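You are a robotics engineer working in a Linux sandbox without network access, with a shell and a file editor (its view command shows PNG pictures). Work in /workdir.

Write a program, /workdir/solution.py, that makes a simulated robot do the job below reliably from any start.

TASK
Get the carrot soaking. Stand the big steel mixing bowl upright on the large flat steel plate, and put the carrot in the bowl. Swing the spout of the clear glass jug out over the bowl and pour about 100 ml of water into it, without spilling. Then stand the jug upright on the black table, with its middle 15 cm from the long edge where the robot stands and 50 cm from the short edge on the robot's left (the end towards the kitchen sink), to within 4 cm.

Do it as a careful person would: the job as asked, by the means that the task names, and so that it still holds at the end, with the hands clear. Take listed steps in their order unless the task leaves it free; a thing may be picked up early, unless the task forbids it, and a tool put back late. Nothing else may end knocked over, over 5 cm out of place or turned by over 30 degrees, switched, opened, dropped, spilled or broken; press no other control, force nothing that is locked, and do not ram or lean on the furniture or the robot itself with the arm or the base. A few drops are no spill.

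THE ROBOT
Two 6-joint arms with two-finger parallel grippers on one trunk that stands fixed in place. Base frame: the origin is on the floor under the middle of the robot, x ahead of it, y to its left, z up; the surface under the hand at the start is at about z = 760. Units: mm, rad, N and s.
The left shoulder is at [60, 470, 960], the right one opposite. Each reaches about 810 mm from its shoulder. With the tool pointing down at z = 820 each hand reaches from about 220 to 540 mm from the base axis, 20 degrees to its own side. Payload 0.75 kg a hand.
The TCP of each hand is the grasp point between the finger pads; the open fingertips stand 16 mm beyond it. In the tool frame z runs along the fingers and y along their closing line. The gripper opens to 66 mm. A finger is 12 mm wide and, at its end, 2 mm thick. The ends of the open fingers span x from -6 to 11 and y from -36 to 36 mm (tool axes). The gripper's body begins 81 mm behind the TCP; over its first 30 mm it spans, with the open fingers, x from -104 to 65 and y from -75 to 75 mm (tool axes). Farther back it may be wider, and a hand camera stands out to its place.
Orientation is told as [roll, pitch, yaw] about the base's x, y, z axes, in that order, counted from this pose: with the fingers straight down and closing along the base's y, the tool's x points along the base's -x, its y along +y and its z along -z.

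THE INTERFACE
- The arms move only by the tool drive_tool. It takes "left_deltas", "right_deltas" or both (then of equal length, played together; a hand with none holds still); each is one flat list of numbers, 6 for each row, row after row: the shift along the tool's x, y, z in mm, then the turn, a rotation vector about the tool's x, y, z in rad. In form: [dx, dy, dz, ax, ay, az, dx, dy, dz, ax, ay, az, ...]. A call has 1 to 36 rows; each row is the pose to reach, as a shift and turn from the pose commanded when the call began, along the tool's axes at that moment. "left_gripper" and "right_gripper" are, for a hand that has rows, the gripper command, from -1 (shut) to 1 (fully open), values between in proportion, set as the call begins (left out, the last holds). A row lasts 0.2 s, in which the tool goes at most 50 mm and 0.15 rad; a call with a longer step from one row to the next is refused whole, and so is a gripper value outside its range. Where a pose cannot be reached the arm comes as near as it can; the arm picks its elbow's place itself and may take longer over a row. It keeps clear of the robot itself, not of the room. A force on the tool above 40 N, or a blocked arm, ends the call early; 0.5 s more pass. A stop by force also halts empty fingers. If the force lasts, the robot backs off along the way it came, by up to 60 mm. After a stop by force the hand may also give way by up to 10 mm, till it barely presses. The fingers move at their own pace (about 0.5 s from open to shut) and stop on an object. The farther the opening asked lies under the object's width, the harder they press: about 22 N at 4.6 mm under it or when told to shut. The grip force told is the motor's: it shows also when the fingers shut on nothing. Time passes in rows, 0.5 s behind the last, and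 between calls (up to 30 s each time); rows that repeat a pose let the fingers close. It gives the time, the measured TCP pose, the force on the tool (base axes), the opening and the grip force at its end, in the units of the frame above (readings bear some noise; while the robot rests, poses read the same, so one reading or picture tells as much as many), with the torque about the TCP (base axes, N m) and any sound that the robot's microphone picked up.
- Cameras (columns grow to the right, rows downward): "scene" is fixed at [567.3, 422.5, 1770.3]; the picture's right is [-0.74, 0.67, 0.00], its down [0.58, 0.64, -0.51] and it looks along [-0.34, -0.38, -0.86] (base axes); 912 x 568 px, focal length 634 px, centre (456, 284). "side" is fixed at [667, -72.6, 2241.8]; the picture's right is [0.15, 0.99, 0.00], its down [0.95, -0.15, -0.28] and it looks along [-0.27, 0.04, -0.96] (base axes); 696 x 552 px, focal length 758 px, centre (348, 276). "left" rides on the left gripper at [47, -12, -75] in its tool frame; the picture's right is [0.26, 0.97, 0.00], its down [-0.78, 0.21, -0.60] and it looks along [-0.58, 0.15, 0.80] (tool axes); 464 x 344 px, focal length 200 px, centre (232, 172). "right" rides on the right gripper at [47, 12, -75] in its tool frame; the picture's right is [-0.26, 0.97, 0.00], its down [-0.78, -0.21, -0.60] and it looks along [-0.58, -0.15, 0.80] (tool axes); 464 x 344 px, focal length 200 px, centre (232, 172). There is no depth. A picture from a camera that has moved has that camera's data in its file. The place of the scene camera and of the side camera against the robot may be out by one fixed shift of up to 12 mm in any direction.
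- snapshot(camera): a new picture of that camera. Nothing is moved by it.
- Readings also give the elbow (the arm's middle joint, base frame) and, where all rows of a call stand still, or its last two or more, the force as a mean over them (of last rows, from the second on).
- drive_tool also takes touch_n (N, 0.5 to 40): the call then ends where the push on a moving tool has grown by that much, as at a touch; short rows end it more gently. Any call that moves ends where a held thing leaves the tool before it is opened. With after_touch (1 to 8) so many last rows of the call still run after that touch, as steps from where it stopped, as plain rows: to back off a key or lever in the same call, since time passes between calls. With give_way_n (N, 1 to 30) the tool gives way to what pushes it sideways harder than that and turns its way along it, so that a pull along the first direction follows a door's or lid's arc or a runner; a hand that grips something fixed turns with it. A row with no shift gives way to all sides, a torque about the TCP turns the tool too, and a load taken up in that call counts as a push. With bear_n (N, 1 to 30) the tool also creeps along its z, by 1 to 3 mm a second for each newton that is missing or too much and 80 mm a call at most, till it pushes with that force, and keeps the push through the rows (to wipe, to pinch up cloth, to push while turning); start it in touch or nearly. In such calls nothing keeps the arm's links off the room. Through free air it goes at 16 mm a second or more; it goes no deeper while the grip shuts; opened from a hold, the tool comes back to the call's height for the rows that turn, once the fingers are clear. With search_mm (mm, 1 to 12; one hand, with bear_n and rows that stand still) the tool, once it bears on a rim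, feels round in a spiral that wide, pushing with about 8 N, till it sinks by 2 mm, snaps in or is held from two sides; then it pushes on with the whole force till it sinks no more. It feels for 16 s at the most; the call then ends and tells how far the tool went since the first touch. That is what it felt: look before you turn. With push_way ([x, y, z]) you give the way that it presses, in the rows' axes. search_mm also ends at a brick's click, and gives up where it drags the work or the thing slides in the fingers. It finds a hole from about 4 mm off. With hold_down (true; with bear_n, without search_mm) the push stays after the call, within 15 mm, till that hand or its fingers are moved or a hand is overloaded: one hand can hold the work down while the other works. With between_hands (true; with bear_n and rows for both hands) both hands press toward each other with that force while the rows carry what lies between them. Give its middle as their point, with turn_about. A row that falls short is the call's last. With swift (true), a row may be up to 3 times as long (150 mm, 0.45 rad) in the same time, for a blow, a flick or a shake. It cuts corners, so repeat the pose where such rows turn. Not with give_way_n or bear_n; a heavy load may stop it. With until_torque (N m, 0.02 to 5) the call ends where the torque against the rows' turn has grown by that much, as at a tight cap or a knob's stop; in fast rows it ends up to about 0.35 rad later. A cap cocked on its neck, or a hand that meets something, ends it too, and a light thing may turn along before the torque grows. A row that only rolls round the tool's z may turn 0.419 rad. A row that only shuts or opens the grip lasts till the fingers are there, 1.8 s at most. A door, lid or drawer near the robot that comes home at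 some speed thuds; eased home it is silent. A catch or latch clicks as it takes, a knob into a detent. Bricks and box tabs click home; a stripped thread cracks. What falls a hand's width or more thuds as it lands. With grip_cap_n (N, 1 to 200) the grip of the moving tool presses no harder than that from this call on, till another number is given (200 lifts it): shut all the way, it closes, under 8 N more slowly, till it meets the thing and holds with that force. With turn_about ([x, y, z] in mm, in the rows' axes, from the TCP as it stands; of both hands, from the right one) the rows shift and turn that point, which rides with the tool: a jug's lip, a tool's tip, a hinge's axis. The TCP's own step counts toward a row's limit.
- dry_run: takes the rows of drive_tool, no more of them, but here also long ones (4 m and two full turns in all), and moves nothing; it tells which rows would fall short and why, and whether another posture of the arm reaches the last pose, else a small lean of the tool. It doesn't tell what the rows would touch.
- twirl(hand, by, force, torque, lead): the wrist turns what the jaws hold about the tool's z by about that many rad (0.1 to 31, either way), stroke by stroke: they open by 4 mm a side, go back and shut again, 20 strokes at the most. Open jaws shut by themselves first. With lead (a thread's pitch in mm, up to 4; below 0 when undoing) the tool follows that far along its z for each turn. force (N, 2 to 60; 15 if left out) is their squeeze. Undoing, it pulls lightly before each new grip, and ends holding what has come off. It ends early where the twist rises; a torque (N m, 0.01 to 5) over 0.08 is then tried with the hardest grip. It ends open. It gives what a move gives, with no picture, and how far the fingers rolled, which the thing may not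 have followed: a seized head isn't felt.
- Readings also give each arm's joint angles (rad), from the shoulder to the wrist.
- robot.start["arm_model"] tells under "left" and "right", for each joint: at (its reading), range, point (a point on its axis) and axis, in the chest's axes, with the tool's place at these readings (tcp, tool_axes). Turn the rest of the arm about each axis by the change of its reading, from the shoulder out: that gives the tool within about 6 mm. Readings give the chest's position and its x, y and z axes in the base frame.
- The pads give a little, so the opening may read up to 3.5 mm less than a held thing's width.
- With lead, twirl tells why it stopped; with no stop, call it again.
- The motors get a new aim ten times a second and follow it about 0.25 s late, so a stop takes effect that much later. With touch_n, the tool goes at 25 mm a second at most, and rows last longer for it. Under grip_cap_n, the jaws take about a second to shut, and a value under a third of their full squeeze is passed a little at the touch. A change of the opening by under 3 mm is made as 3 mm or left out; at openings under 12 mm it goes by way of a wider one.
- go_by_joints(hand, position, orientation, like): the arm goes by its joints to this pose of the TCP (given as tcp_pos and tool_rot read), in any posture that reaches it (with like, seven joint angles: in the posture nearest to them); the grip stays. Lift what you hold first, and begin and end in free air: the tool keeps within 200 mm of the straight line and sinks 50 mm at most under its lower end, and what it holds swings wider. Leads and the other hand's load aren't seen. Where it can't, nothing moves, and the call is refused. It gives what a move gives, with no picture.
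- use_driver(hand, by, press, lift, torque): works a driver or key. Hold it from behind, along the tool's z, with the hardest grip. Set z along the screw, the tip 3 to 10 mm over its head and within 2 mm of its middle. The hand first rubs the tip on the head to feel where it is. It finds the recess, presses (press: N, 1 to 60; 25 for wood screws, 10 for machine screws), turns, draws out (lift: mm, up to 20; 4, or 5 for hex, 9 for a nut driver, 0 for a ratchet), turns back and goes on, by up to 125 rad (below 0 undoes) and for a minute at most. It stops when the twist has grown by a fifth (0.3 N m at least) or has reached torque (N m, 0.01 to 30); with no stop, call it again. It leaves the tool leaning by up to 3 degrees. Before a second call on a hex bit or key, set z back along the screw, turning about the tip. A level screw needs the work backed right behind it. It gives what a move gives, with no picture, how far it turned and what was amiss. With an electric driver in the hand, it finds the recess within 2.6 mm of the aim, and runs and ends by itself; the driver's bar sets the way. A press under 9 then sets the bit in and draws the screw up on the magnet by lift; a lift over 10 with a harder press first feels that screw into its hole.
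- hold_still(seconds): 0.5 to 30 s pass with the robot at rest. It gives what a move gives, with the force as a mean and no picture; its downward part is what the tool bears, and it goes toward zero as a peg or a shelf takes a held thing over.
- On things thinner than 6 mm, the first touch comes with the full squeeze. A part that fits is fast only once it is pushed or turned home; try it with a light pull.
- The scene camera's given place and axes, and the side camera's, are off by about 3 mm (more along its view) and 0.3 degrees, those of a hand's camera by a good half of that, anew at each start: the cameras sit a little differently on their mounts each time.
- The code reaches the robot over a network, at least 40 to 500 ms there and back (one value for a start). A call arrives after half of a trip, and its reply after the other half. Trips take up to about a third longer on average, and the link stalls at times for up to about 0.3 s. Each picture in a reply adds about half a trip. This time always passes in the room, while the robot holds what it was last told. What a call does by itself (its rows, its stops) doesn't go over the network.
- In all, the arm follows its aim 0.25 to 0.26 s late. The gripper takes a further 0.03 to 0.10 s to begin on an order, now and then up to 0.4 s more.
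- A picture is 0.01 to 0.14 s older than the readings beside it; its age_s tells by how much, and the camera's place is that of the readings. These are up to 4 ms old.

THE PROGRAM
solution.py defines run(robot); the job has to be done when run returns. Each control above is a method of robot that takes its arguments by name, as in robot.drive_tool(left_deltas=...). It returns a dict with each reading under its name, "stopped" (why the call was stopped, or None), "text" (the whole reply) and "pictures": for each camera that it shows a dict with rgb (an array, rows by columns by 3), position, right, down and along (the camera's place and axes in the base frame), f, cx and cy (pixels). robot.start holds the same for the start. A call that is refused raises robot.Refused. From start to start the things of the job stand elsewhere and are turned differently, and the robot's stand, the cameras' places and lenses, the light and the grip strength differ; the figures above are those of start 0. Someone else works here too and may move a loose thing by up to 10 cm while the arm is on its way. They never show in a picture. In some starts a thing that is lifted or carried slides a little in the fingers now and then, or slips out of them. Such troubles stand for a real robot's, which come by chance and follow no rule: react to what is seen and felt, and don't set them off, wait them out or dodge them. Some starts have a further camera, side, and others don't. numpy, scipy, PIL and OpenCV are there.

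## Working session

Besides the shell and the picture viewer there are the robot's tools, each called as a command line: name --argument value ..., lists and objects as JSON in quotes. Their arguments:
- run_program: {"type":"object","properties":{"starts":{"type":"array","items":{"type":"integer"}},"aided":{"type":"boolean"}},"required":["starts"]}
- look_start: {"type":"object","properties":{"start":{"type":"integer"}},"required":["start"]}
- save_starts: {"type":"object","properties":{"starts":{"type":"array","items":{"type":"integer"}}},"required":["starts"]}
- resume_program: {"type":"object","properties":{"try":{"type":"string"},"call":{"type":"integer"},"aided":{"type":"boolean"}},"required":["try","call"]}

Start 0 reads:
time_s: 0.0
left_tcp_pos: [278.7, 80.5, 1090.7]
left_tool_rot: [0.011, 0.007, -0.002]
left_force: [0.2, 0.5, 0.2]
left_wrist_torque: [0.01, 0.02, 0.01]
left_gripper_width: 66.0
left_grasp_force: 0.1
left_joint angles: [1.059, 0.342, 0.0, 1.0, 0.002, 1.812, 1.058]
left_elbow: [136.9, 332.9, 1222.8]
right_tcp_pos: [295.6, -195.7, 1131.7]
right_tool_rot: [-0.005, 0.006, 0.002]
right_force: [0.0, 0.0, -0.1]
right_wrist_torque: [-0.07, 0.0, 0.0]
right_gripper_width: 66.0
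right_grasp_force: 0.1
right_joint angles: [0.86, 0.042, 0.0, 1.279, 0.002, 1.827, 0.859]
right_elbow: [107.2, -415.1, 1256.8]
chest position: [-0.1, -0.1, 959.9]
chest axes: [[1.0, 0.0, 0.0], [0.0, 1.0, 0.0], [0.0, 0.0, 1.0]]
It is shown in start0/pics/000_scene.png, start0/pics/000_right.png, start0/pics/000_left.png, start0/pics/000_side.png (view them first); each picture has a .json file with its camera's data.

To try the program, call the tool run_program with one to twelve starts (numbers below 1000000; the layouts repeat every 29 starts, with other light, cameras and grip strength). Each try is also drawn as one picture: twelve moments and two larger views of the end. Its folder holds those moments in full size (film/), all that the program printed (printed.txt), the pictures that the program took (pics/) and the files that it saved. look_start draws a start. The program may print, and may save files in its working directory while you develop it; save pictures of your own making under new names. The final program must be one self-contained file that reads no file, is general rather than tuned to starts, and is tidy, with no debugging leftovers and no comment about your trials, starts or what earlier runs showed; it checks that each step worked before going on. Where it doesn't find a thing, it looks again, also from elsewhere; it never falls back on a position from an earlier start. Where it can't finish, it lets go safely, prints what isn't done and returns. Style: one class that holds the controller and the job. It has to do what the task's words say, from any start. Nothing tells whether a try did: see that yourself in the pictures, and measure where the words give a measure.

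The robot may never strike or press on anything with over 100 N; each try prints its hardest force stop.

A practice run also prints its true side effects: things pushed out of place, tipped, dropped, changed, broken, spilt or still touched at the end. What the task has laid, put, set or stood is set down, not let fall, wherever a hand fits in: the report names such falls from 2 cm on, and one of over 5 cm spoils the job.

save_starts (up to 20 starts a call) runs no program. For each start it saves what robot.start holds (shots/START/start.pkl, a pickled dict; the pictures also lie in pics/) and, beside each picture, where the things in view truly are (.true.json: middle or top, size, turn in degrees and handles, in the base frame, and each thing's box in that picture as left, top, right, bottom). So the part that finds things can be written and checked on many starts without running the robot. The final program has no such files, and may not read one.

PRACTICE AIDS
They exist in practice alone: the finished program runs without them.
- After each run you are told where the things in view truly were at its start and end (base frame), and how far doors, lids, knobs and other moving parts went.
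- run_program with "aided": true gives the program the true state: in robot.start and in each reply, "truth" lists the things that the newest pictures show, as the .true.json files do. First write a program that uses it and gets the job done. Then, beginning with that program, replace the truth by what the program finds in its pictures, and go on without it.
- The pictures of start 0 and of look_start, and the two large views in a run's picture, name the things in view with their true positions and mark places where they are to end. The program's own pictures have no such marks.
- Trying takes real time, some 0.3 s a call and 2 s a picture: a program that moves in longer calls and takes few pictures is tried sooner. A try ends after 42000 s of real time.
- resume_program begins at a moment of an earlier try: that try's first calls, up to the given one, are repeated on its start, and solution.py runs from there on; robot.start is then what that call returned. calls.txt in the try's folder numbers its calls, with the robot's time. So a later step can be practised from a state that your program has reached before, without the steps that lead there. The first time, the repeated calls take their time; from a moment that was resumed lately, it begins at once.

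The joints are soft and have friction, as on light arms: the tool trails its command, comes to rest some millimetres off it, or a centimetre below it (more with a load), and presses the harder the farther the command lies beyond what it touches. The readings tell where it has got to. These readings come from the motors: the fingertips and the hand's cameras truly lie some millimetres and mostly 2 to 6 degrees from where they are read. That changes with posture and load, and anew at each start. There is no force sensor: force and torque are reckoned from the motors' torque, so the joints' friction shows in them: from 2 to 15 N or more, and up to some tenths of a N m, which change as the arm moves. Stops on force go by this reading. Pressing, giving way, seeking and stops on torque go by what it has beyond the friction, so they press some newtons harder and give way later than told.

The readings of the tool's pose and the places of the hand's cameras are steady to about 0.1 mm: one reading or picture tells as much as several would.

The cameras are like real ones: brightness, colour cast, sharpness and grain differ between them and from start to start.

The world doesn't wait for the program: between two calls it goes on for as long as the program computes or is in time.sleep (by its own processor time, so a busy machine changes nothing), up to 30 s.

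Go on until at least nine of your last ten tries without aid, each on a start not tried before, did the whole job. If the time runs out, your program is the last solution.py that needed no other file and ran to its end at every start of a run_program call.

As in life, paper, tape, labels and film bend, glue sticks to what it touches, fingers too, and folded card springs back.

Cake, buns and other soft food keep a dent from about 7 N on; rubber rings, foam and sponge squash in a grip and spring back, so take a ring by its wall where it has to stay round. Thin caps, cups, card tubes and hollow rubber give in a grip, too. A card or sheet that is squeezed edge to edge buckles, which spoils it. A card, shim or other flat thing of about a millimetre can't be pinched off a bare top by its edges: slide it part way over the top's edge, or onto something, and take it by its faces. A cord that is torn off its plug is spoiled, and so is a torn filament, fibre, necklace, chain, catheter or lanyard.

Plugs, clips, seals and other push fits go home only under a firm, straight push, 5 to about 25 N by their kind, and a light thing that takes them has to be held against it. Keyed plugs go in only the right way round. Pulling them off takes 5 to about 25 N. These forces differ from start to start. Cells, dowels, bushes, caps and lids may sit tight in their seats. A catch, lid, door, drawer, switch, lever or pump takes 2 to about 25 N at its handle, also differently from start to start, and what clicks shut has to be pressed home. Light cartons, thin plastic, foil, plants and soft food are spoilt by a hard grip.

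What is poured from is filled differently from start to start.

```bash
cd /workdir; ls -laR . | head -50; cat start0/pics/*.json; nproc; free -g; python3 -V; pip list 2>/dev/null
```

```text
.:
total 16
drwxr-xr-x  4 agent agent 4096 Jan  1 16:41 .
drwxr-xr-x 22 root  root  4096 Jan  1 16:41 ..
drwxr-xr-x  2 agent agent 4096 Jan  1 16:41 pics
drwxr-xr-x  3 agent agent 4096 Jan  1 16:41 start0

./pics:
total 8
drwxr-xr-x 2 agent agent 4096 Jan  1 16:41 .
drwxr-xr-x 4 agent agent 4096 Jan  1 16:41 ..

./start0:
total 12
drwxr-xr-x 3 agent agent 4096 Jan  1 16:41 .
drwxr-xr-x 4 agent agent 4096 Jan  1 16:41 ..
drwxr-xr-x 2 agent agent 4096 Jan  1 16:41 pics

./start0/pics:
total 1964
drwxr-xr-x 2 agent agent   4096 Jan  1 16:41 .
drwxr-xr-x 3 agent agent   4096 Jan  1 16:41 ..
-rw-r--r-- 1 agent agent    195 Jan  1  1970 000_left.json
-rw-r--r-- 1 agent agent 215120 Jan  1  1970 000_left.png
-rw-r--r-- 1 agent agent    198 Jan  1  1970 000_right.json
-rw-r--r-- 1 agent agent 248593 Jan  1  1970 000_right.png
-rw-r--r-- 1 agent agent    196 Jan  1  1970 000_scene.json
-rw-r--r-- 1 agent agent 907930 Jan  1  1970 000_scene.png
-rw-r--r-- 1 agent agent    194 Jan  1  1970 000_side.json
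-rw-r--r-- 1 agent agent 607698 Jan  1  1970 000_side.png
{"position": [231.0, 66.9, 1166.7], "right": [-0.2528, 0.9674, 0.0117], "down": [0.7801, 0.1967, 0.5939], "along": [0.5723, 0.1593, -0.8044], "f": 199.7, "cx": 232.0, "cy": 172.0, "age_s": 0.022}{"position": [249.0, -182.4, 1206.2], "right": [0.2562, 0.9666, -0.0056], "down": [0.778, -0.2027, 0.5946], "along": [0.5736, -0.1567, -0.8039], "f": 199.7, "cx": 232.0, "cy": 172.0, "age_s": 0.041}{"position": [567.3, 422.5, 1770.3], "right": [-0.7398, 0.6729, 0.0], "down": [0.5778, 0.6352, -0.5126], "along": [-0.3449, -0.3792, -0.8586], "f": 633.5, "cx": 456.0, "cy": 284.0, "age_s": 0.067}{"position": [667.0, -72.6, 2241.8], "right": [0.1524, 0.9883, 0.0], "down": [0.9495, -0.1464, -0.2775], "along": [-0.2742, 0.0423, -0.9607], "f": 758.3, "cx": 348.0, "cy": 276.0, "age_s": 0.11}2
               total        used        free      shared  buff/cache   available
Mem:               3           0           3           0           0           3
Swap:              0           0           0
Python 3.13.15
```

View /workdir/start0/pics/000_scene.png

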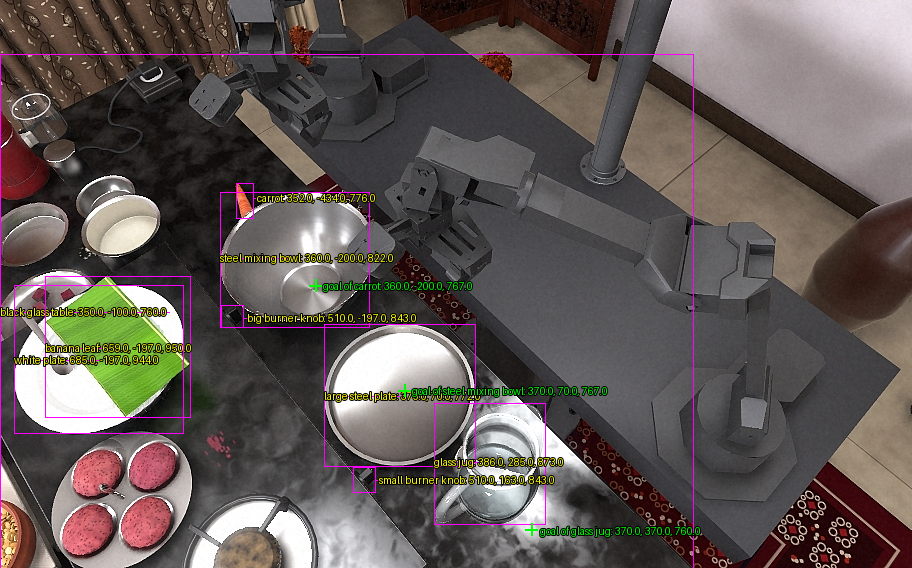

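View /workdir/start0/pics/000_side.png

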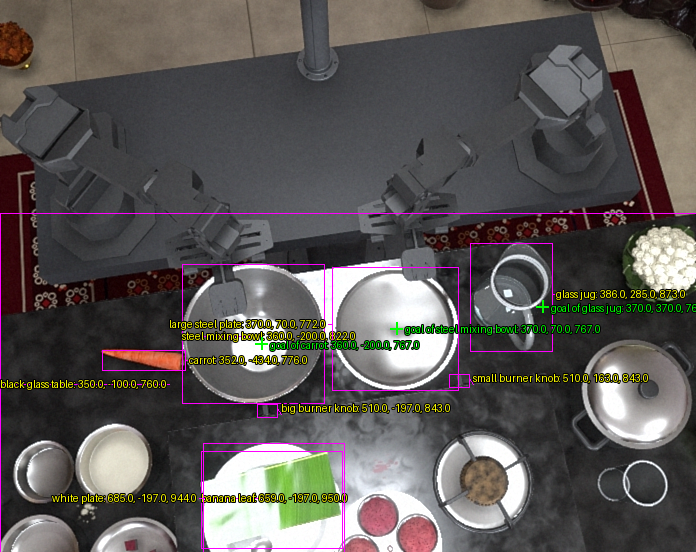

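View /workdir/start0/pics/000_left.png

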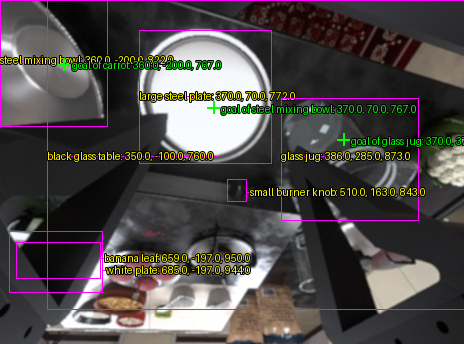

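View /workdir/start0/pics/000_right.png

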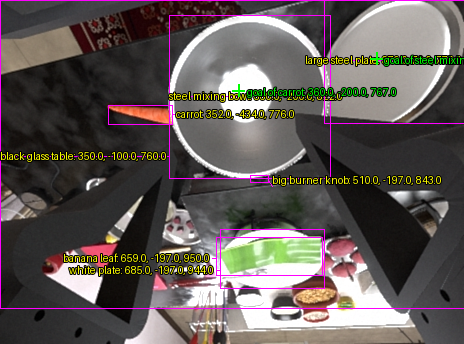

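save_starts --starts '[0,1,2,3,4,5,6,7,8,9,10,11,12,13,14,15,16,17,18,19]'

```text
shots/0: start.pkl, pics/000_scene.true.json, pics/000_right.true.json, pics/000_left.true.json, pics/000_side.true.json
shots/1: start.pkl, pics/000_scene.true.json, pics/000_right.true.json, pics/000_left.true.json, pics/000_side.true.json
shots/2: start.pkl, pics/000_scene.true.json, pics/000_right.true.json, pics/000_left.true.json, pics/000_side.true.json
shots/3: start.pkl, pics/000_scene.true.json, pics/000_right.true.json, pics/000_left.true.json, pics/000_side.true.json
shots/4: start.pkl, pics/000_scene.true.json, pics/000_right.true.json, pics/000_left.true.json, pics/000_side.true.json
shots/5: start.pkl, pics/000_scene.true.json, pics/000_right.true.json, pics/000_left.true.json, pics/000_side.true.json
shots/6: start.pkl, pics/000_scene.true.json, pics/000_right.true.json, pics/000_left.true.json, pics/000_side.true.json
shots/7: start.pkl, pics/000_scene.true.json, pics/000_right.true.json, pics/000_left.true.json, pics/000_side.true.json
shots/8: start.pkl, pics/000_scene.true.json, pics/000_right.true.json, pics/000_left.true.json, pics/000_side.true.json
shots/9: start.pkl, pics/000_scene.true.json, pics/000_right.true.json, pics/000_left.true.json, pics/000_side.true.json
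shots/10: start.pkl, pics/000_scene.true.json, pics/000_right.true.json, pics/000_left.true.json, pics/000_side.true.json
shots/11: start.pkl, pics/000_scene.true.json, pics/000_right.true.json, pics/000_left.true.json, pics/000_side.true.json
shots/12: start.pkl, pics/000_scene.true.json, pics/000_right.true.json, pics/000_left.true.json, pics/000_side.true.json
shots/13: start.pkl, pics/000_scene.true.json, pics/000_right.true.json, pics/000_left.true.json, pics/000_side.true.json
shots/14: start.pkl, pics/000_scene.true.json, pics/000_right.true.json, pics/000_left.true.json, pics/000_side.true.json
shots/15: start.pkl, pics/000_scene.true.json, pics/000_right.true.json, pics/000_left.true.json, pics/000_side.true.json
shots/16: start.pkl, pics/000_scene.true.json, pics/000_right.true.json, pics/000_left.true.json, pics/000_side.true.json
shots/17: start.pkl, pics/000_scene.true.json, pics/000_right.true.json, pics/000_left.true.json, pics/000_side.true.json
shots/18: start.pkl, pics/000_scene.true.json, pics/000_right.true.json, pics/000_left.true.json, pics/000_side.true.json
shots/19: start.pkl, pics/000_scene.true.json, pics/000_right.true.json, pics/000_left.true.json, pics/000_side.true.json
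```

save_starts --starts '[20,21,22,23,24,25,26,27,28,29,30,31,32,33,34,35,36,37,38,39]'

```text
shots/20: start.pkl, pics/000_scene.true.json, pics/000_right.true.json, pics/000_left.true.json, pics/000_side.true.json
shots/21: start.pkl, pics/000_scene.true.json, pics/000_right.true.json, pics/000_left.true.json, pics/000_side.true.json
shots/22: start.pkl, pics/000_scene.true.json, pics/000_right.true.json, pics/000_left.true.json, pics/000_side.true.json
shots/23: start.pkl, pics/000_scene.true.json, pics/000_right.true.json, pics/000_left.true.json, pics/000_side.true.json
shots/24: start.pkl, pics/000_scene.true.json, pics/000_right.true.json, pics/000_left.true.json, pics/000_side.true.json
shots/25: start.pkl, pics/000_scene.true.json, pics/000_right.true.json, pics/000_left.true.json, pics/000_side.true.json
shots/26: start.pkl, pics/000_scene.true.json, pics/000_right.true.json, pics/000_left.true.json, pics/000_side.true.json
shots/27: start.pkl, pics/000_scene.true.json, pics/000_right.true.json, pics/000_left.true.json, pics/000_side.true.json
shots/28: start.pkl, pics/000_scene.true.json, pics/000_right.true.json, pics/000_left.true.json, pics/000_side.true.json
shots/29: start.pkl, pics/000_scene.true.json, pics/000_right.true.json, pics/000_left.true.json, pics/000_side.true.json
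shots/30: start.pkl, pics/000_scene.true.json, pics/000_right.true.json, pics/000_left.true.json, pics/000_side.true.json
shots/31: start.pkl, pics/000_scene.true.json, pics/000_right.true.json, pics/000_left.true.json, pics/000_side.true.json
shots/32: start.pkl, pics/000_scene.true.json, pics/000_right.true.json, pics/000_left.true.json, pics/000_side.true.json
shots/33: start.pkl, pics/000_scene.true.json, pics/000_right.true.json, pics/000_left.true.json, pics/000_side.true.json
shots/34: start.pkl, pics/000_scene.true.json, pics/000_right.true.json, pics/000_left.true.json, pics/000_side.true.json
shots/35: start.pkl, pics/000_scene.true.json, pics/000_right.true.json, pics/000_left.true.json, pics/000_side.true.json
shots/36: start.pkl, pics/000_scene.true.json, pics/000_right.true.json, pics/000_left.true.json, pics/000_side.true.json
shots/37: start.pkl, pics/000_scene.true.json, pics/000_right.true.json, pics/000_left.true.json, pics/000_side.true.json
shots/38: start.pkl, pics/000_scene.true.json, pics/000_right.true.json, pics/000_left.true.json, pics/000_side.true.json
shots/39: start.pkl, pics/000_scene.true.json, pics/000_right.true.json, pics/000_left.true.json, pics/000_side.true.json
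```

```bash
cd /workdir; ls -R shots/0 shots/20; for f in shots/0/pics/*.true.json; do echo $f; cat $f; echo; done; python3 -c "
import pickle
d=pickle.load(open('shots/0/start.pkl','rb'))
for k,v in d.items():
    if k=='pictures':
        for c,p in v.items(): print(c,{a:(b if a!='rgb' else b.shape) for a,b in p.items()})
    else: print(k,repr(v))
"; python3 -c "
import numpy,scipy,cv2,PIL;print(numpy.__version__,scipy.__version__,cv2.__version__,PIL.__version__)"; python3 -c "import matplotlib"; python3 -c "import sklearn"; python3 -c "import torch"; which gcc g++ cc
```

```text
shots/0:
pics
start.pkl

shots/0/pics:
000_left.json
000_left.png
000_left.true.json
000_right.json
000_right.png
000_right.true.json
000_scene.json
000_scene.png
000_scene.true.json
000_side.json
000_side.png
000_side.true.json

shots/20:
pics
start.pkl

shots/20/pics:
000_left.json
000_left.png
000_left.true.json
000_right.json
000_right.png
000_right.true.json
000_scene.json
000_scene.png
000_scene.true.json
000_side.json
000_side.png
000_side.true.json
shots/0/pics/000_left.true.json
{"time_s": 0.0, "things": [{"name": "steel mixing bowl", "centre": [360.0, -200.0, 822.0], "size": [260.0, 256.0, 125.0], "yaw": 90.0, "tilt": 0, "foot_top_z": [760.0, 885.0], "box": [0, 0, 107, 126]}, {"name": "large steel plate", "centre": [370.0, 70.0, 772.0], "size": [250.0, 246.0, 24.0], "yaw": 90.0, "tilt": 0, "foot_top_z": [760.0, 784.0], "box": [139, 30, 271, 163]}, {"name": "carrot", "centre": [352.0, -434.0, 776.0], "size": [167.0, 33.0, 32.0], "yaw": 73.0, "tilt": 0, "foot_top_z": [760.0, 792.0]}, {"name": "glass jug", "centre": [386.0, 285.0, 873.0], "size": [179.0, 124.0, 226.0], "yaw": -180.0, "tilt": 0, "foot_top_z": [760.0, 986.0], "box": [281, 98, 418, 220]}, {"name": "black glass table", "top":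 [350.0, -100.0, 760.0], "size": [1220.0, 230.0], "yaw": 90.0, "box": [47, 0, 464, 309]}, {"name": "small burner knob", "centre": [510.0, 163.0, 843.0], "handles": [[501.0, 163.0, 843.0]], "moves": "turns", "axis": [-1.0, 0.0, 0.0], "pivot": [520.0, 163.0, 843.0], "now": 0.0, "shut_open": [0.0, 160.0], "box": [227, 179, 246, 201]}, {"name": "big burner knob", "centre": [510.0, -197.0, 843.0], "handles": [[501.0, -197.0, 843.0]], "moves": "turns", "axis": [-1.0, 0.0, 0.0], "pivot": [520.0, -197.0, 843.0], "now": 0.0, "shut_open": [0.0, 160.0]}, {"name": "banana leaf", "centre": [659.0, -197.0, 950.0], "corners": [[598.0, -95.0, 959.0], [616.0, -308.0, 958.0], [721.0, -299.0, 954.0], [702.0, -86.0, 955.0]], "top_z": 959.0, "own_corners": [[721.0, -299.0, 954.0], [702.0, -86.0, 955.0], [598.0, -95.0, 959.0], [616.0, -308.0, 958.0]], "lies_open": 1.0, "box": [16, 242, 100, 278]}, {"name": "white plate", "centre": [685.0, -197.0, 944.0], "size": [230.0, 230.0, 22.0], "yaw": 90.0, "tilt": 0, "foot_top_z": [933.0, 955.0], "box": [9, 231, 102, 292]}]}
shots/0/pics/000_right.true.json
{"time_s": 0.0, "things": [{"name": "steel mixing bowl", "centre": [360.0, -200.0, 822.0], "size": [260.0, 256.0, 125.0], "yaw": 90.0, "tilt": 0, "foot_top_z": [760.0, 885.0], "box": [169, 15, 330, 178]}, {"name": "large steel plate", "centre": [370.0, 70.0, 772.0], "size": [250.0, 246.0, 24.0], "yaw": 90.0, "tilt": 0, "foot_top_z": [760.0, 784.0], "box": [324, 0, 464, 123]}, {"name": "carrot", "centre": [352.0, -434.0, 776.0], "size": [167.0, 33.0, 32.0], "yaw": 73.0, "tilt": 0, "foot_top_z": [760.0, 792.0], "box": [108, 105, 172, 124]}, {"name": "glass jug", "centre": [386.0, 285.0, 873.0], "size": [179.0, 124.0, 226.0], "yaw": -180.0, "tilt": 0, "foot_top_z": [760.0, 986.0]}, {"name": "black glass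 table", "top": [350.0, -100.0, 760.0], "size": [1220.0, 230.0], "yaw": 90.0, "box": [0, 0, 464, 308]}, {"name": "small burner knob", "centre": [510.0, 163.0, 843.0], "handles": [[501.0, 163.0, 843.0]], "moves": "turns", "axis": [-1.0, 0.0, 0.0], "pivot": [520.0, 163.0, 843.0], "now": 0.0, "shut_open": [0.0, 160.0]}, {"name": "big burner knob", "centre": [510.0, -197.0, 843.0], "handles": [[501.0, -197.0, 843.0]], "moves": "turns", "axis": [-1.0, 0.0, 0.0], "pivot": [520.0, -197.0, 843.0], "now": 0.0, "shut_open": [0.0, 160.0], "box": [250, 175, 268, 182]}, {"name": "banana leaf", "centre": [659.0, -197.0, 950.0], "corners": [[598.0, -95.0, 959.0], [616.0, -308.0, 958.0], [721.0, -299.0, 954.0], [702.0, -86.0, 955.0]], "top_z": 959.0, "own_corners": [[721.0, -299.0, 954.0], [702.0, -86.0, 955.0], [598.0, -95.0, 959.0], [616.0, -308.0, 958.0]], "lies_open": 1.0, "box": [216, 237, 322, 275]}, {"name": "white plate", "centre": [685.0, -197.0, 944.0], "size": [230.0, 230.0, 22.0], "yaw": 90.0, "tilt": 0, "foot_top_z": [933.0, 955.0], "box": [220, 229, 324, 288]}]}
shots/0/pics/000_scene.true.json
{"time_s": 0.0, "things": [{"name": "steel mixing bowl", "centre": [360.0, -200.0, 822.0], "size": [260.0, 256.0, 125.0], "yaw": 90.0, "tilt": 0, "foot_top_z": [760.0, 885.0], "box": [220, 192, 369, 327]}, {"name": "large steel plate", "centre": [370.0, 70.0, 772.0], "size": [250.0, 246.0, 24.0], "yaw": 90.0, "tilt": 0, "foot_top_z": [760.0, 784.0], "box": [324, 324, 475, 466]}, {"name": "carrot", "centre": [352.0, -434.0, 776.0], "size": [167.0, 33.0, 32.0], "yaw": 73.0, "tilt": 0, "foot_top_z": [760.0, 792.0], "box": [236, 183, 253, 218]}, {"name": "glass jug", "centre": [386.0, 285.0, 873.0], "size": [179.0, 124.0, 226.0], "yaw": -180.0, "tilt": 0, "foot_top_z": [760.0, 986.0], "box":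 [434, 403, 545, 524]}, {"name": "black glass table", "top": [350.0, -100.0, 760.0], "size": [1220.0, 230.0], "yaw": 90.0, "box": [0, 54, 693, 568]}, {"name": "small burner knob", "centre": [510.0, 163.0, 843.0], "handles": [[501.0, 163.0, 843.0]], "moves": "turns", "axis": [-1.0, 0.0, 0.0], "pivot": [520.0, 163.0, 843.0], "now": 0.0, "shut_open": [0.0, 160.0], "box": [353, 467, 375, 492]}, {"name": "big burner knob", "centre": [510.0, -197.0, 843.0], "handles": [[501.0, -197.0, 843.0]], "moves": "turns", "axis": [-1.0, 0.0, 0.0], "pivot": [520.0, -197.0, 843.0], "now": 0.0, "shut_open": [0.0, 160.0], "box": [221, 305, 243, 327]}, {"name": "banana leaf", "centre": [659.0, -197.0, 950.0], "corners": [[598.0, -95.0, 959.0], [616.0, -308.0, 958.0], [721.0, -299.0, 954.0], [702.0, -86.0, 955.0]], "top_z": 959.0, "own_corners": [[721.0, -299.0, 954.0], [702.0, -86.0, 955.0], [598.0, -95.0, 959.0], [616.0, -308.0, 958.0]], "lies_open": 1.0, "box": [45, 276, 190, 417]}, {"name": "white plate", "centre": [685.0, -197.0, 944.0], "size": [230.0, 230.0, 22.0], "yaw": 90.0, "tilt": 0, "foot_top_z": [933.0, 955.0], "box": [14, 285, 183, 433]}]}
shots/0/pics/000_side.true.json
{"time_s": 0.0, "things": [{"name": "steel mixing bowl", "centre": [360.0, -200.0, 822.0], "size": [260.0, 256.0, 125.0], "yaw": 90.0, "tilt": 0, "foot_top_z": [760.0, 885.0], "box": [182, 264, 324, 403]}, {"name": "large steel plate", "centre": [370.0, 70.0, 772.0], "size": [250.0, 246.0, 24.0], "yaw": 90.0, "tilt": 0, "foot_top_z": [760.0, 784.0], "box": [332, 267, 458, 390]}, {"name": "carrot", "centre": [352.0, -434.0, 776.0], "size": [167.0, 33.0, 32.0], "yaw": 73.0, "tilt": 0, "foot_top_z": [760.0, 792.0], "box": [102, 350, 185, 370]}, {"name": "glass jug", "centre": [386.0, 285.0, 873.0], "size": [179.0,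 124.0, 226.0], "yaw": -180.0, "tilt": 0, "foot_top_z": [760.0, 986.0], "box": [470, 243, 552, 351]}, {"name": "black glass table", "top": [350.0, -100.0, 760.0], "size": [1220.0, 230.0], "yaw": 90.0, "box": [0, 213, 696, 552]}, {"name": "small burner knob", "centre": [510.0, 163.0, 843.0], "handles": [[501.0, 163.0, 843.0]], "moves": "turns", "axis": [-1.0, 0.0, 0.0], "pivot": [520.0, 163.0, 843.0], "now": 0.0, "shut_open": [0.0, 160.0], "box": [449, 374, 469, 387]}, {"name": "big burner knob", "centre": [510.0, -197.0, 843.0], "handles": [[501.0, -197.0, 843.0]], "moves": "turns", "axis": [-1.0, 0.0, 0.0], "pivot": [520.0, -197.0, 843.0], "now": 0.0, "shut_open": [0.0, 160.0], "box": [257, 404, 277, 417]}, {"name": "banana leaf", "centre": [659.0, -197.0, 950.0], "corners": [[598.0, -95.0, 959.0], [616.0, -308.0, 958.0], [721.0, -299.0, 954.0], [702.0, -86.0, 955.0]], "top_z": 959.0, "own_corners": [[721.0, -299.0, 954.0], [702.0, -86.0, 955.0], [598.0, -95.0, 959.0], [616.0, -308.0, 958.0]], "lies_open": 1.0, "box": [201, 451, 342, 548]}, {"name": "white plate", "centre": [685.0, -197.0, 944.0], "size": [230.0, 230.0, 22.0], "yaw": 90.0, "tilt": 0, "foot_top_z": [933.0, 955.0], "box": [203, 443, 344, 552]}]}
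stopped None
text 'time_s: 0.0\nleft_tcp_pos: [278.7, 80.5, 1090.7]\nleft_tool_rot: [0.011, 0.007, -0.002]\nleft_force: [0.2, 0.5, 0.2]\nleft_wrist_torque: [0.01, 0.02, 0.01]\nleft_gripper_width: 66.0\nleft_grasp_force: 0.1\nleft_joint angles: [1.059, 0.342, 0.0, 1.0, 0.002, 1.812, 1.058]\nleft_elbow: [136.9, 332.9, 1222.8]\nright_tcp_pos: [295.6, -195.7, 1131.7]\nright_tool_rot: [-0.005, 0.006, 0.002]\nright_force: [0.0, 0.0, -0.1]\nright_wrist_torque: [-0.07, 0.0, 0.0]\nright_gripper_width: 66.0\nright_grasp_force: 0.1\nright_joint angles: [0.86, 0.042, 0.0, 1.279, 0.002, 1.827, 0.859]\nright_elbow: [107.2, -415.1, 1256.8]\nchest position: [-0.1, -0.1, 959.9]\nchest axes: [[1.0, 0.0, 0.0], [0.0, 1.0, 0.0], [0.0, 0.0, 1.0]]'
time_s 0.0
left_tcp_pos [278.7, 80.5, 1090.7]
left_tool_rot [0.011, 0.007, -0.002]
left_force [0.2, 0.5, 0.2]
left_wrist_torque [0.01, 0.02, 0.01]
left_gripper_width 66.0
left_grasp_force 0.1
left_joint angles [1.059, 0.342, 0.0, 1.0, 0.002, 1.812, 1.058]
left_elbow [136.9, 332.9, 1222.8]
right_tcp_pos [295.6, -195.7, 1131.7]
right_tool_rot [-0.005, 0.006, 0.002]
right_force [0.0, 0.0, -0.1]
right_wrist_torque [-0.07, 0.0, 0.0]
right_gripper_width 66.0
right_grasp_force 0.1
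right_joint angles [0.86, 0.042, 0.0, 1.279, 0.002, 1.827, 0.859]
right_elbow [107.2, -415.1, 1256.8]
chest position [-0.1, -0.1, 959.9]
chest axes [[1.0, 0.0, 0.0], [0.0, 1.0, 0.0], [0.0, 0.0, 1.0]]
scene {'position': array([ 567.3,  422.5, 1770.3]), 'right': array([-0.7398,  0.6729,  0.    ]), 'down': array([ 0.5778,  0.6352, -0.5126]), 'along': array([-0.3449, -0.3792, -0.8586]), 'f': 633.5, 'cx': 456.0, 'cy': 284.0, 'age_s': 0.067, 'rgb': (568, 912, 3)}
right {'position': array([ 249. , -182.4, 1206.2]), 'right': array([ 0.2562,  0.9666, -0.0056]), 'down': array([ 0.778 , -0.2027,  0.5946]), 'along': array([ 0.5736, -0.1567, -0.8039]), 'f': 199.7, 'cx': 232.0, 'cy': 172.0, 'age_s': 0.041, 'rgb': (344, 464, 3)}
left {'position': array([ 231. ,   66.9, 1166.7]), 'right': array([-0.2528,  0.9674,  0.0117]), 'down': array([0.7801, 0.1967, 0.5939]), 'along': array([ 0.5723,  0.1593, -0.8044]), 'f': 199.7, 'cx': 232.0, 'cy': 172.0, 'age_s': 0.022, 'rgb': (344, 464, 3)}
side {'position': array([ 667. ,  -72.6, 2241.8]), 'right': array([0.1524, 0.9883, 0.    ]), 'down': array([ 0.9495, -0.1464, -0.2775]), 'along': array([-0.2742,  0.0423, -0.9607]), 'f': 758.3, 'cx': 348.0, 'cy': 276.0, 'age_s': 0.11, 'rgb': (552, 696, 3)}
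arm_model {'left': {'at': [1.05889, 0.34296, 0.0, 0.9999, 0.00157, 1.81165, 1.05697], 'range': [[-3.05433, 3.05433], [-1.81514, 1.22173], [0.0, 0.0], [0.03491, 3.10669], [-3.05433, 3.05433], [-1.8326, 2.19911], [-3.05433, 3.05433]], 'point': [[60.0, 470.0, -48.1], [60.0, 470.0, 0.0], [60.0, 470.0, 0.0], [136.9, 333.2, 262.5], [232.3, 163.3, 307.7], [280.0, 78.4, 330.3], [279.2, 79.5, 225.6]], 'axis': [[0.0, 0.0, -1.0], [0.8718, 0.4899, 0.0], [0.0, 0.0, 0.0], [0.8718, 0.4899, 0.0], [-0.4772, 0.8493, -0.226], [0.872, 0.4895, -0.0016], [0.0077, -0.0105, 0.9999]], 'slides': [False, False, False, False, False, False, False], 'tcp': [278.6, 80.5, 130.6], 'tool_axes': [[-1.0, 0.0015, 0.007], [0.0016, 0.9999, 0.0105], [-0.0069, 0.0105, -0.9999]]}, 'right': {'at': [0.8608, 0.04189, 0.0, 1.27898, 0.00122, 1.82771, 0.8587], 'range': [[-3.05433, 3.05433], [-1.81514, 1.22173], [0.0, 0.0], [0.03491, 3.10669], [-3.05433, 3.05433], [-1.8326, 2.19911], [-3.05433, 3.05433]], 'point': [[60.0, -470.0, -48.0], [60.0, -470.0, 0.0], [60.0, -470.0, 0.0], [107.0, -415.4, 297.2], [233.3, -268.4, 346.7], [296.5, -194.9, 371.5], [295.9, -195.4, 266.7]], 'axis': [[0.0, 0.0, 1.0], [-0.7583, 0.6519, 0.0], [0.0, 0.0, 0.0], [-0.7583, 0.6519, 0.0], [0.6316, 0.7347, 0.2474], [-0.7585, 0.6517, 0.0012], [-0.0054, -0.0045, -1.0]], 'slides': [False, False, False, False, False, False, False], 'tcp': [295.5, -195.8, 171.7], 'tool_axes': [[-1.0, -0.0015, 0.0046], [-0.0015, 1.0, -0.0045], [-0.0046, -0.0045, -1.0]]}}
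2.3.5 1.16.1 4.12.0 12.3.0Traceback (most recent call last):
  File "<string>", line 1, in <module>
    import matplotlib
ModuleNotFoundError: No module named 'matplotlib'
Traceback (most recent call last):
  File "<string>", line 1, in <module>
    import sklearn
ModuleNotFoundError: No module named 'sklearn'
Traceback (most recent call last):
  File "<string>", line 1, in <module>
    import torch
ModuleNotFoundError: No module named 'torch'
which: no gcc in (/usr/local/sbin:/usr/local/bin:/usr/sbin:/usr/bin:/sbin:/bin)
which: no g++ in (/usr/local/sbin:/usr/local/bin:/usr/sbin:/usr/bin:/sbin:/bin)
which: no cc in (/usr/local/sbin:/usr/local/bin:/usr/sbin:/usr/bin:/sbin:/bin)
```

```bash
cd /workdir; cat > tbl.py <<'E'
import json,pickle,glob,numpy as np
for s in range(40):
    d=pickle.load(open(f'shots/{s}/start.pkl','rb'))
    T={}
    for f in glob.glob(f'shots/{s}/pics/*.true.json'):
        for t in json.load(open(f))['things']: T[t['name']]=t
    def g(n):
        t=T.get(n)
        if not t: return n+' none'
        return f"{[int(x) for x in t.get('centre',t.get('top'))]} {[int(x) for x in t.get('size',[])]} y{int(t.get('yaw',0))}"
    print(s,'B',g('steel mixing bowl'),'P',g('large steel plate'),'C',g('carrot'),'J',g('glass jug'),'T',g('black glass table'), T['small burner knob']['centre'], list(d['pictures']))
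print()
for s in range(40):
    d=pickle.load(open(f'shots/{s}/start.pkl','rb'))
    p=d['pictures']
    print(s,d['left_tcp_pos'],d['right_tcp_pos'],d['chest position'],p['scene']['position'],p['scene']['f'],p['scene']['along'],p['scene']['rgb'].shape,p['side']['position'] if 'side' in p else None,p['left']['f'],p['left']['rgb'].shape)
E
python3 tbl.py
```

```text
0 B [360, -200, 822] [260, 256, 125] y90 P [370, 70, 772] [250, 246, 24] y90 C [352, -434, 776] [167, 33, 32] y73 J [386, 285, 873] [179, 124, 226] y-180 T [350, -100, 760] [1220, 230] y90 [510.0, 163.0, 843.0] ['scene', 'right', 'left', 'side']
1 B [360, -200, 822] [260, 256, 125] y90 P [331, 76, 772] [250, 246, 24] y4 C [334, -441, 776] [167, 33, 32] y-91 J [297, 310, 873] [179, 124, 226] y179 T [350, -100, 760] [1220, 230] y90 [510.0, 163.0, 843.0] ['scene', 'right', 'left', 'side']
2 B [360, -250, 822] [260, 256, 125] y90 P [370, 20, 772] [250, 246, 24] y90 C [378, -468, 776] [167, 33, 32] y165 J [290, 224, 873] [179, 124, 226] y-3 T [350, -150, 760] [1220, 230] y90 [510.0, 113.0, 843.0] ['scene', 'right', 'left', 'side']
3 B [410, -200, 822] [260, 256, 125] y90 P [420, 70, 772] [250, 246, 24] y90 C [441, -410, 776] [167, 33, 32] y33 J [436, 285, 873] [179, 124, 226] y-180 T [400, -100, 760] [1220, 230] y90 [560.0, 163.0, 843.0] ['scene', 'right', 'left', 'side']
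4 B [360, -223, 822] [260, 256, 125] y4 P [390, 79, 772] [250, 246, 24] y-83 C [280, -470, 776] [167, 33, 32] y-1 J [302, 338, 873] [179, 124, 226] y-79 T [350, -100, 760] [1220, 230] y90 [510.0, 163.0, 843.0] ['scene', 'right', 'left', 'side']
5 B [360, -200, 822] [260, 256, 125] y90 P [337, 77, 772] [250, 246, 24] y-88 C [263, -440, 776] [167, 33, 32] y123 J [386, 285, 873] [179, 124, 226] y-180 T [350, -100, 760] [1220, 230] y90 [510.0, 163.0, 843.0] ['scene', 'right', 'left', 'side']
6 B [323, -169, 822] [260, 256, 125] y84 P [363, 176, 772] [250, 246, 24] y178 C [338, -375, 776] [167, 33, 32] y-158 J [290, 398, 873] [179, 124, 226] y8 T [350, 0, 760] [1220, 230] y90 [510.0, 263.0, 843.0] ['scene', 'right', 'left', 'side']
7 B [358, -111, 822] [260, 256, 125] y2 P [331, 180, 772] [250, 246, 24] y91 C [291, -393, 776] [167, 33, 32] y108 J [386, 385, 873] [179, 124, 226] y-180 T [350, 0, 760] [1220, 230] y90 [510.0, 263.0, 843.0] ['scene', 'right', 'left', 'side']
8 B [360, -200, 822] [260, 256, 125] y90 P [370, 70, 772] [250, 246, 24] y90 C [323, -427, 776] [167, 33, 32] y83 J [386, 285, 873] [179, 124, 226] y-180 T [350, -100, 760] [1220, 230] y90 [510.0, 163.0, 843.0] ['scene', 'right', 'left', 'side']
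9 B [360, -200, 822] [260, 256, 125] y90 P [370, 70, 772] [250, 246, 24] y90 C [332, -466, 776] [167, 33, 32] y-83 J [386, 285, 873] [179, 124, 226] y-180 T [350, -100, 760] [1220, 230] y90 [510.0, 163.0, 843.0] ['scene', 'right', 'left', 'side']
10 B [360, -200, 822] [260, 256, 125] y90 P [370, 70, 772] [250, 246, 24] y90 C [365, -512, 776] [167, 33, 32] y-48 J [386, 285, 873] [179, 124, 226] y-180 T [350, -100, 760] [1220, 230] y90 [510.0, 163.0, 843.0] ['scene', 'right', 'left', 'side']
11 B [360, -200, 822] [260, 256, 125] y90 P [354, 76, 772] [250, 246, 24] y92 C [295, -403, 776] [167, 33, 32] y17 J [386, 285, 873] [179, 124, 226] y-180 T [350, -100, 760] [1220, 230] y90 [510.0, 163.0, 843.0] ['scene', 'right', 'left', 'side']
12 B [357, -208, 822] [260, 256, 125] y91 P [370, 70, 772] [250, 246, 24] y90 C [282, -433, 776] [167, 33, 32] y50 J [386, 285, 873] [179, 124, 226] y-180 T [350, -100, 760] [1220, 230] y90 [510.0, 163.0, 843.0] ['scene', 'right', 'left', 'side']
13 B [352, -129, 822] [260, 256, 125] y84 P [370, 170, 772] [250, 246, 24] y90 C [415, -381, 776] [167, 33, 32] y-84 J [386, 385, 873] [179, 124, 226] y-180 T [350, 0, 760] [1220, 230] y90 [510.0, 263.0, 843.0] ['scene', 'right', 'left', 'side']
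14 B [360, -233, 822] [260, 256, 125] y4 P [370, 70, 772] [250, 246, 24] y90 C [311, -478, 776] [167, 33, 32] y126 J [386, 285, 873] [179, 124, 226] y-180 T [350, -100, 760] [1220, 230] y90 [510.0, 163.0, 843.0] ['scene', 'right', 'left', 'side']
15 B [360, -200, 822] [260, 256, 125] y90 P [370, 70, 772] [250, 246, 24] y90 C [328, -442, 776] [167, 33, 32] y45 J [386, 285, 873] [179, 124, 226] y-180 T [350, -100, 760] [1220, 230] y90 [510.0, 163.0, 843.0] ['scene', 'right', 'left', 'side']
16 B [360, -150, 822] [260, 256, 125] y90 P [370, 120, 772] [250, 246, 24] y90 C [352, -364, 776] [167, 33, 32] y44 J [386, 335, 873] [179, 124, 226] y-180 T [350, -50, 760] [1220, 230] y90 [510.0, 213.0, 843.0] ['scene', 'right', 'left', 'side']
17 B [360, -150, 822] [260, 256, 125] y90 P [370, 120, 772] [250, 246, 24] y90 C [371, -408, 776] [167, 33, 32] y-77 J [346, 357, 873] [179, 124, 226] y-81 T [350, -50, 760] [1220, 230] y90 [510.0, 213.0, 843.0] ['scene', 'right', 'left', 'side']
18 B [362, -259, 822] [260, 256, 125] y-88 P [393, 24, 772] [250, 246, 24] y174 C [304, -465, 776] [167, 33, 32] y161 J [386, 235, 873] [179, 124, 226] y-180 T [350, -150, 760] [1220, 230] y90 [510.0, 113.0, 843.0] ['scene', 'right', 'left', 'side']
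19 B [317, -272, 822] [260, 256, 125] y2 P [374, 25, 772] [250, 246, 24] y94 C [366, -491, 776] [167, 33, 32] y134 J [386, 235, 873] [179, 124, 226] y-180 T [350, -150, 760] [1220, 230] y90 [510.0, 113.0, 843.0] ['scene', 'right', 'left', 'side']
20 B [348, -209, 822] [260, 256, 125] y174 P [413, 84, 772] [250, 246, 24] y-2 C [293, -449, 776] [167, 33, 32] y-41 J [386, 285, 873] [179, 124, 226] y-180 T [350, -100, 760] [1220, 230] y90 [510.0, 163.0, 843.0] ['scene', 'right', 'left', 'side']
21 B [347, -229, 822] [260, 256, 125] y-78 P [370, 70, 772] [250, 246, 24] y90 C [379, -455, 776] [167, 33, 32] y14 J [386, 285, 873] [179, 124, 226] y-180 T [350, -100, 760] [1220, 230] y90 [510.0, 163.0, 843.0] ['scene', 'right', 'left', 'side']
22 B [360, -200, 822] [260, 256, 125] y90 P [370, 70, 772] [250, 246, 24] y90 C [354, -472, 776] [167, 33, 32] y-138 J [386, 285, 873] [179, 124, 226] y-180 T [350, -100, 760] [1220, 230] y90 [510.0, 163.0, 843.0] ['scene', 'right', 'left', 'side']
23 B [360, -200, 822] [260, 256, 125] y90 P [370, 70, 772] [250, 246, 24] y90 C [294, -426, 776] [167, 33, 32] y122 J [386, 285, 873] [179, 124, 226] y-180 T [350, -100, 760] [1220, 230] y90 [510.0, 163.0, 843.0] ['scene', 'right', 'left', 'side']Traceback (most recent call last):
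  File "/workdir/tbl.py", line 11, in <module>
    print(s,'B',g('steel mixing bowl'),'P',g('large steel plate'),'C',g('carrot'),'J',g('glass jug'),'T',g('black glass table'), T['small burner knob']['centre'], list(d['pictures']))
                                                                                                                                 ~^^^^^^^^^^^^^^^^^^^^^
KeyError: 'small burner knob'
```

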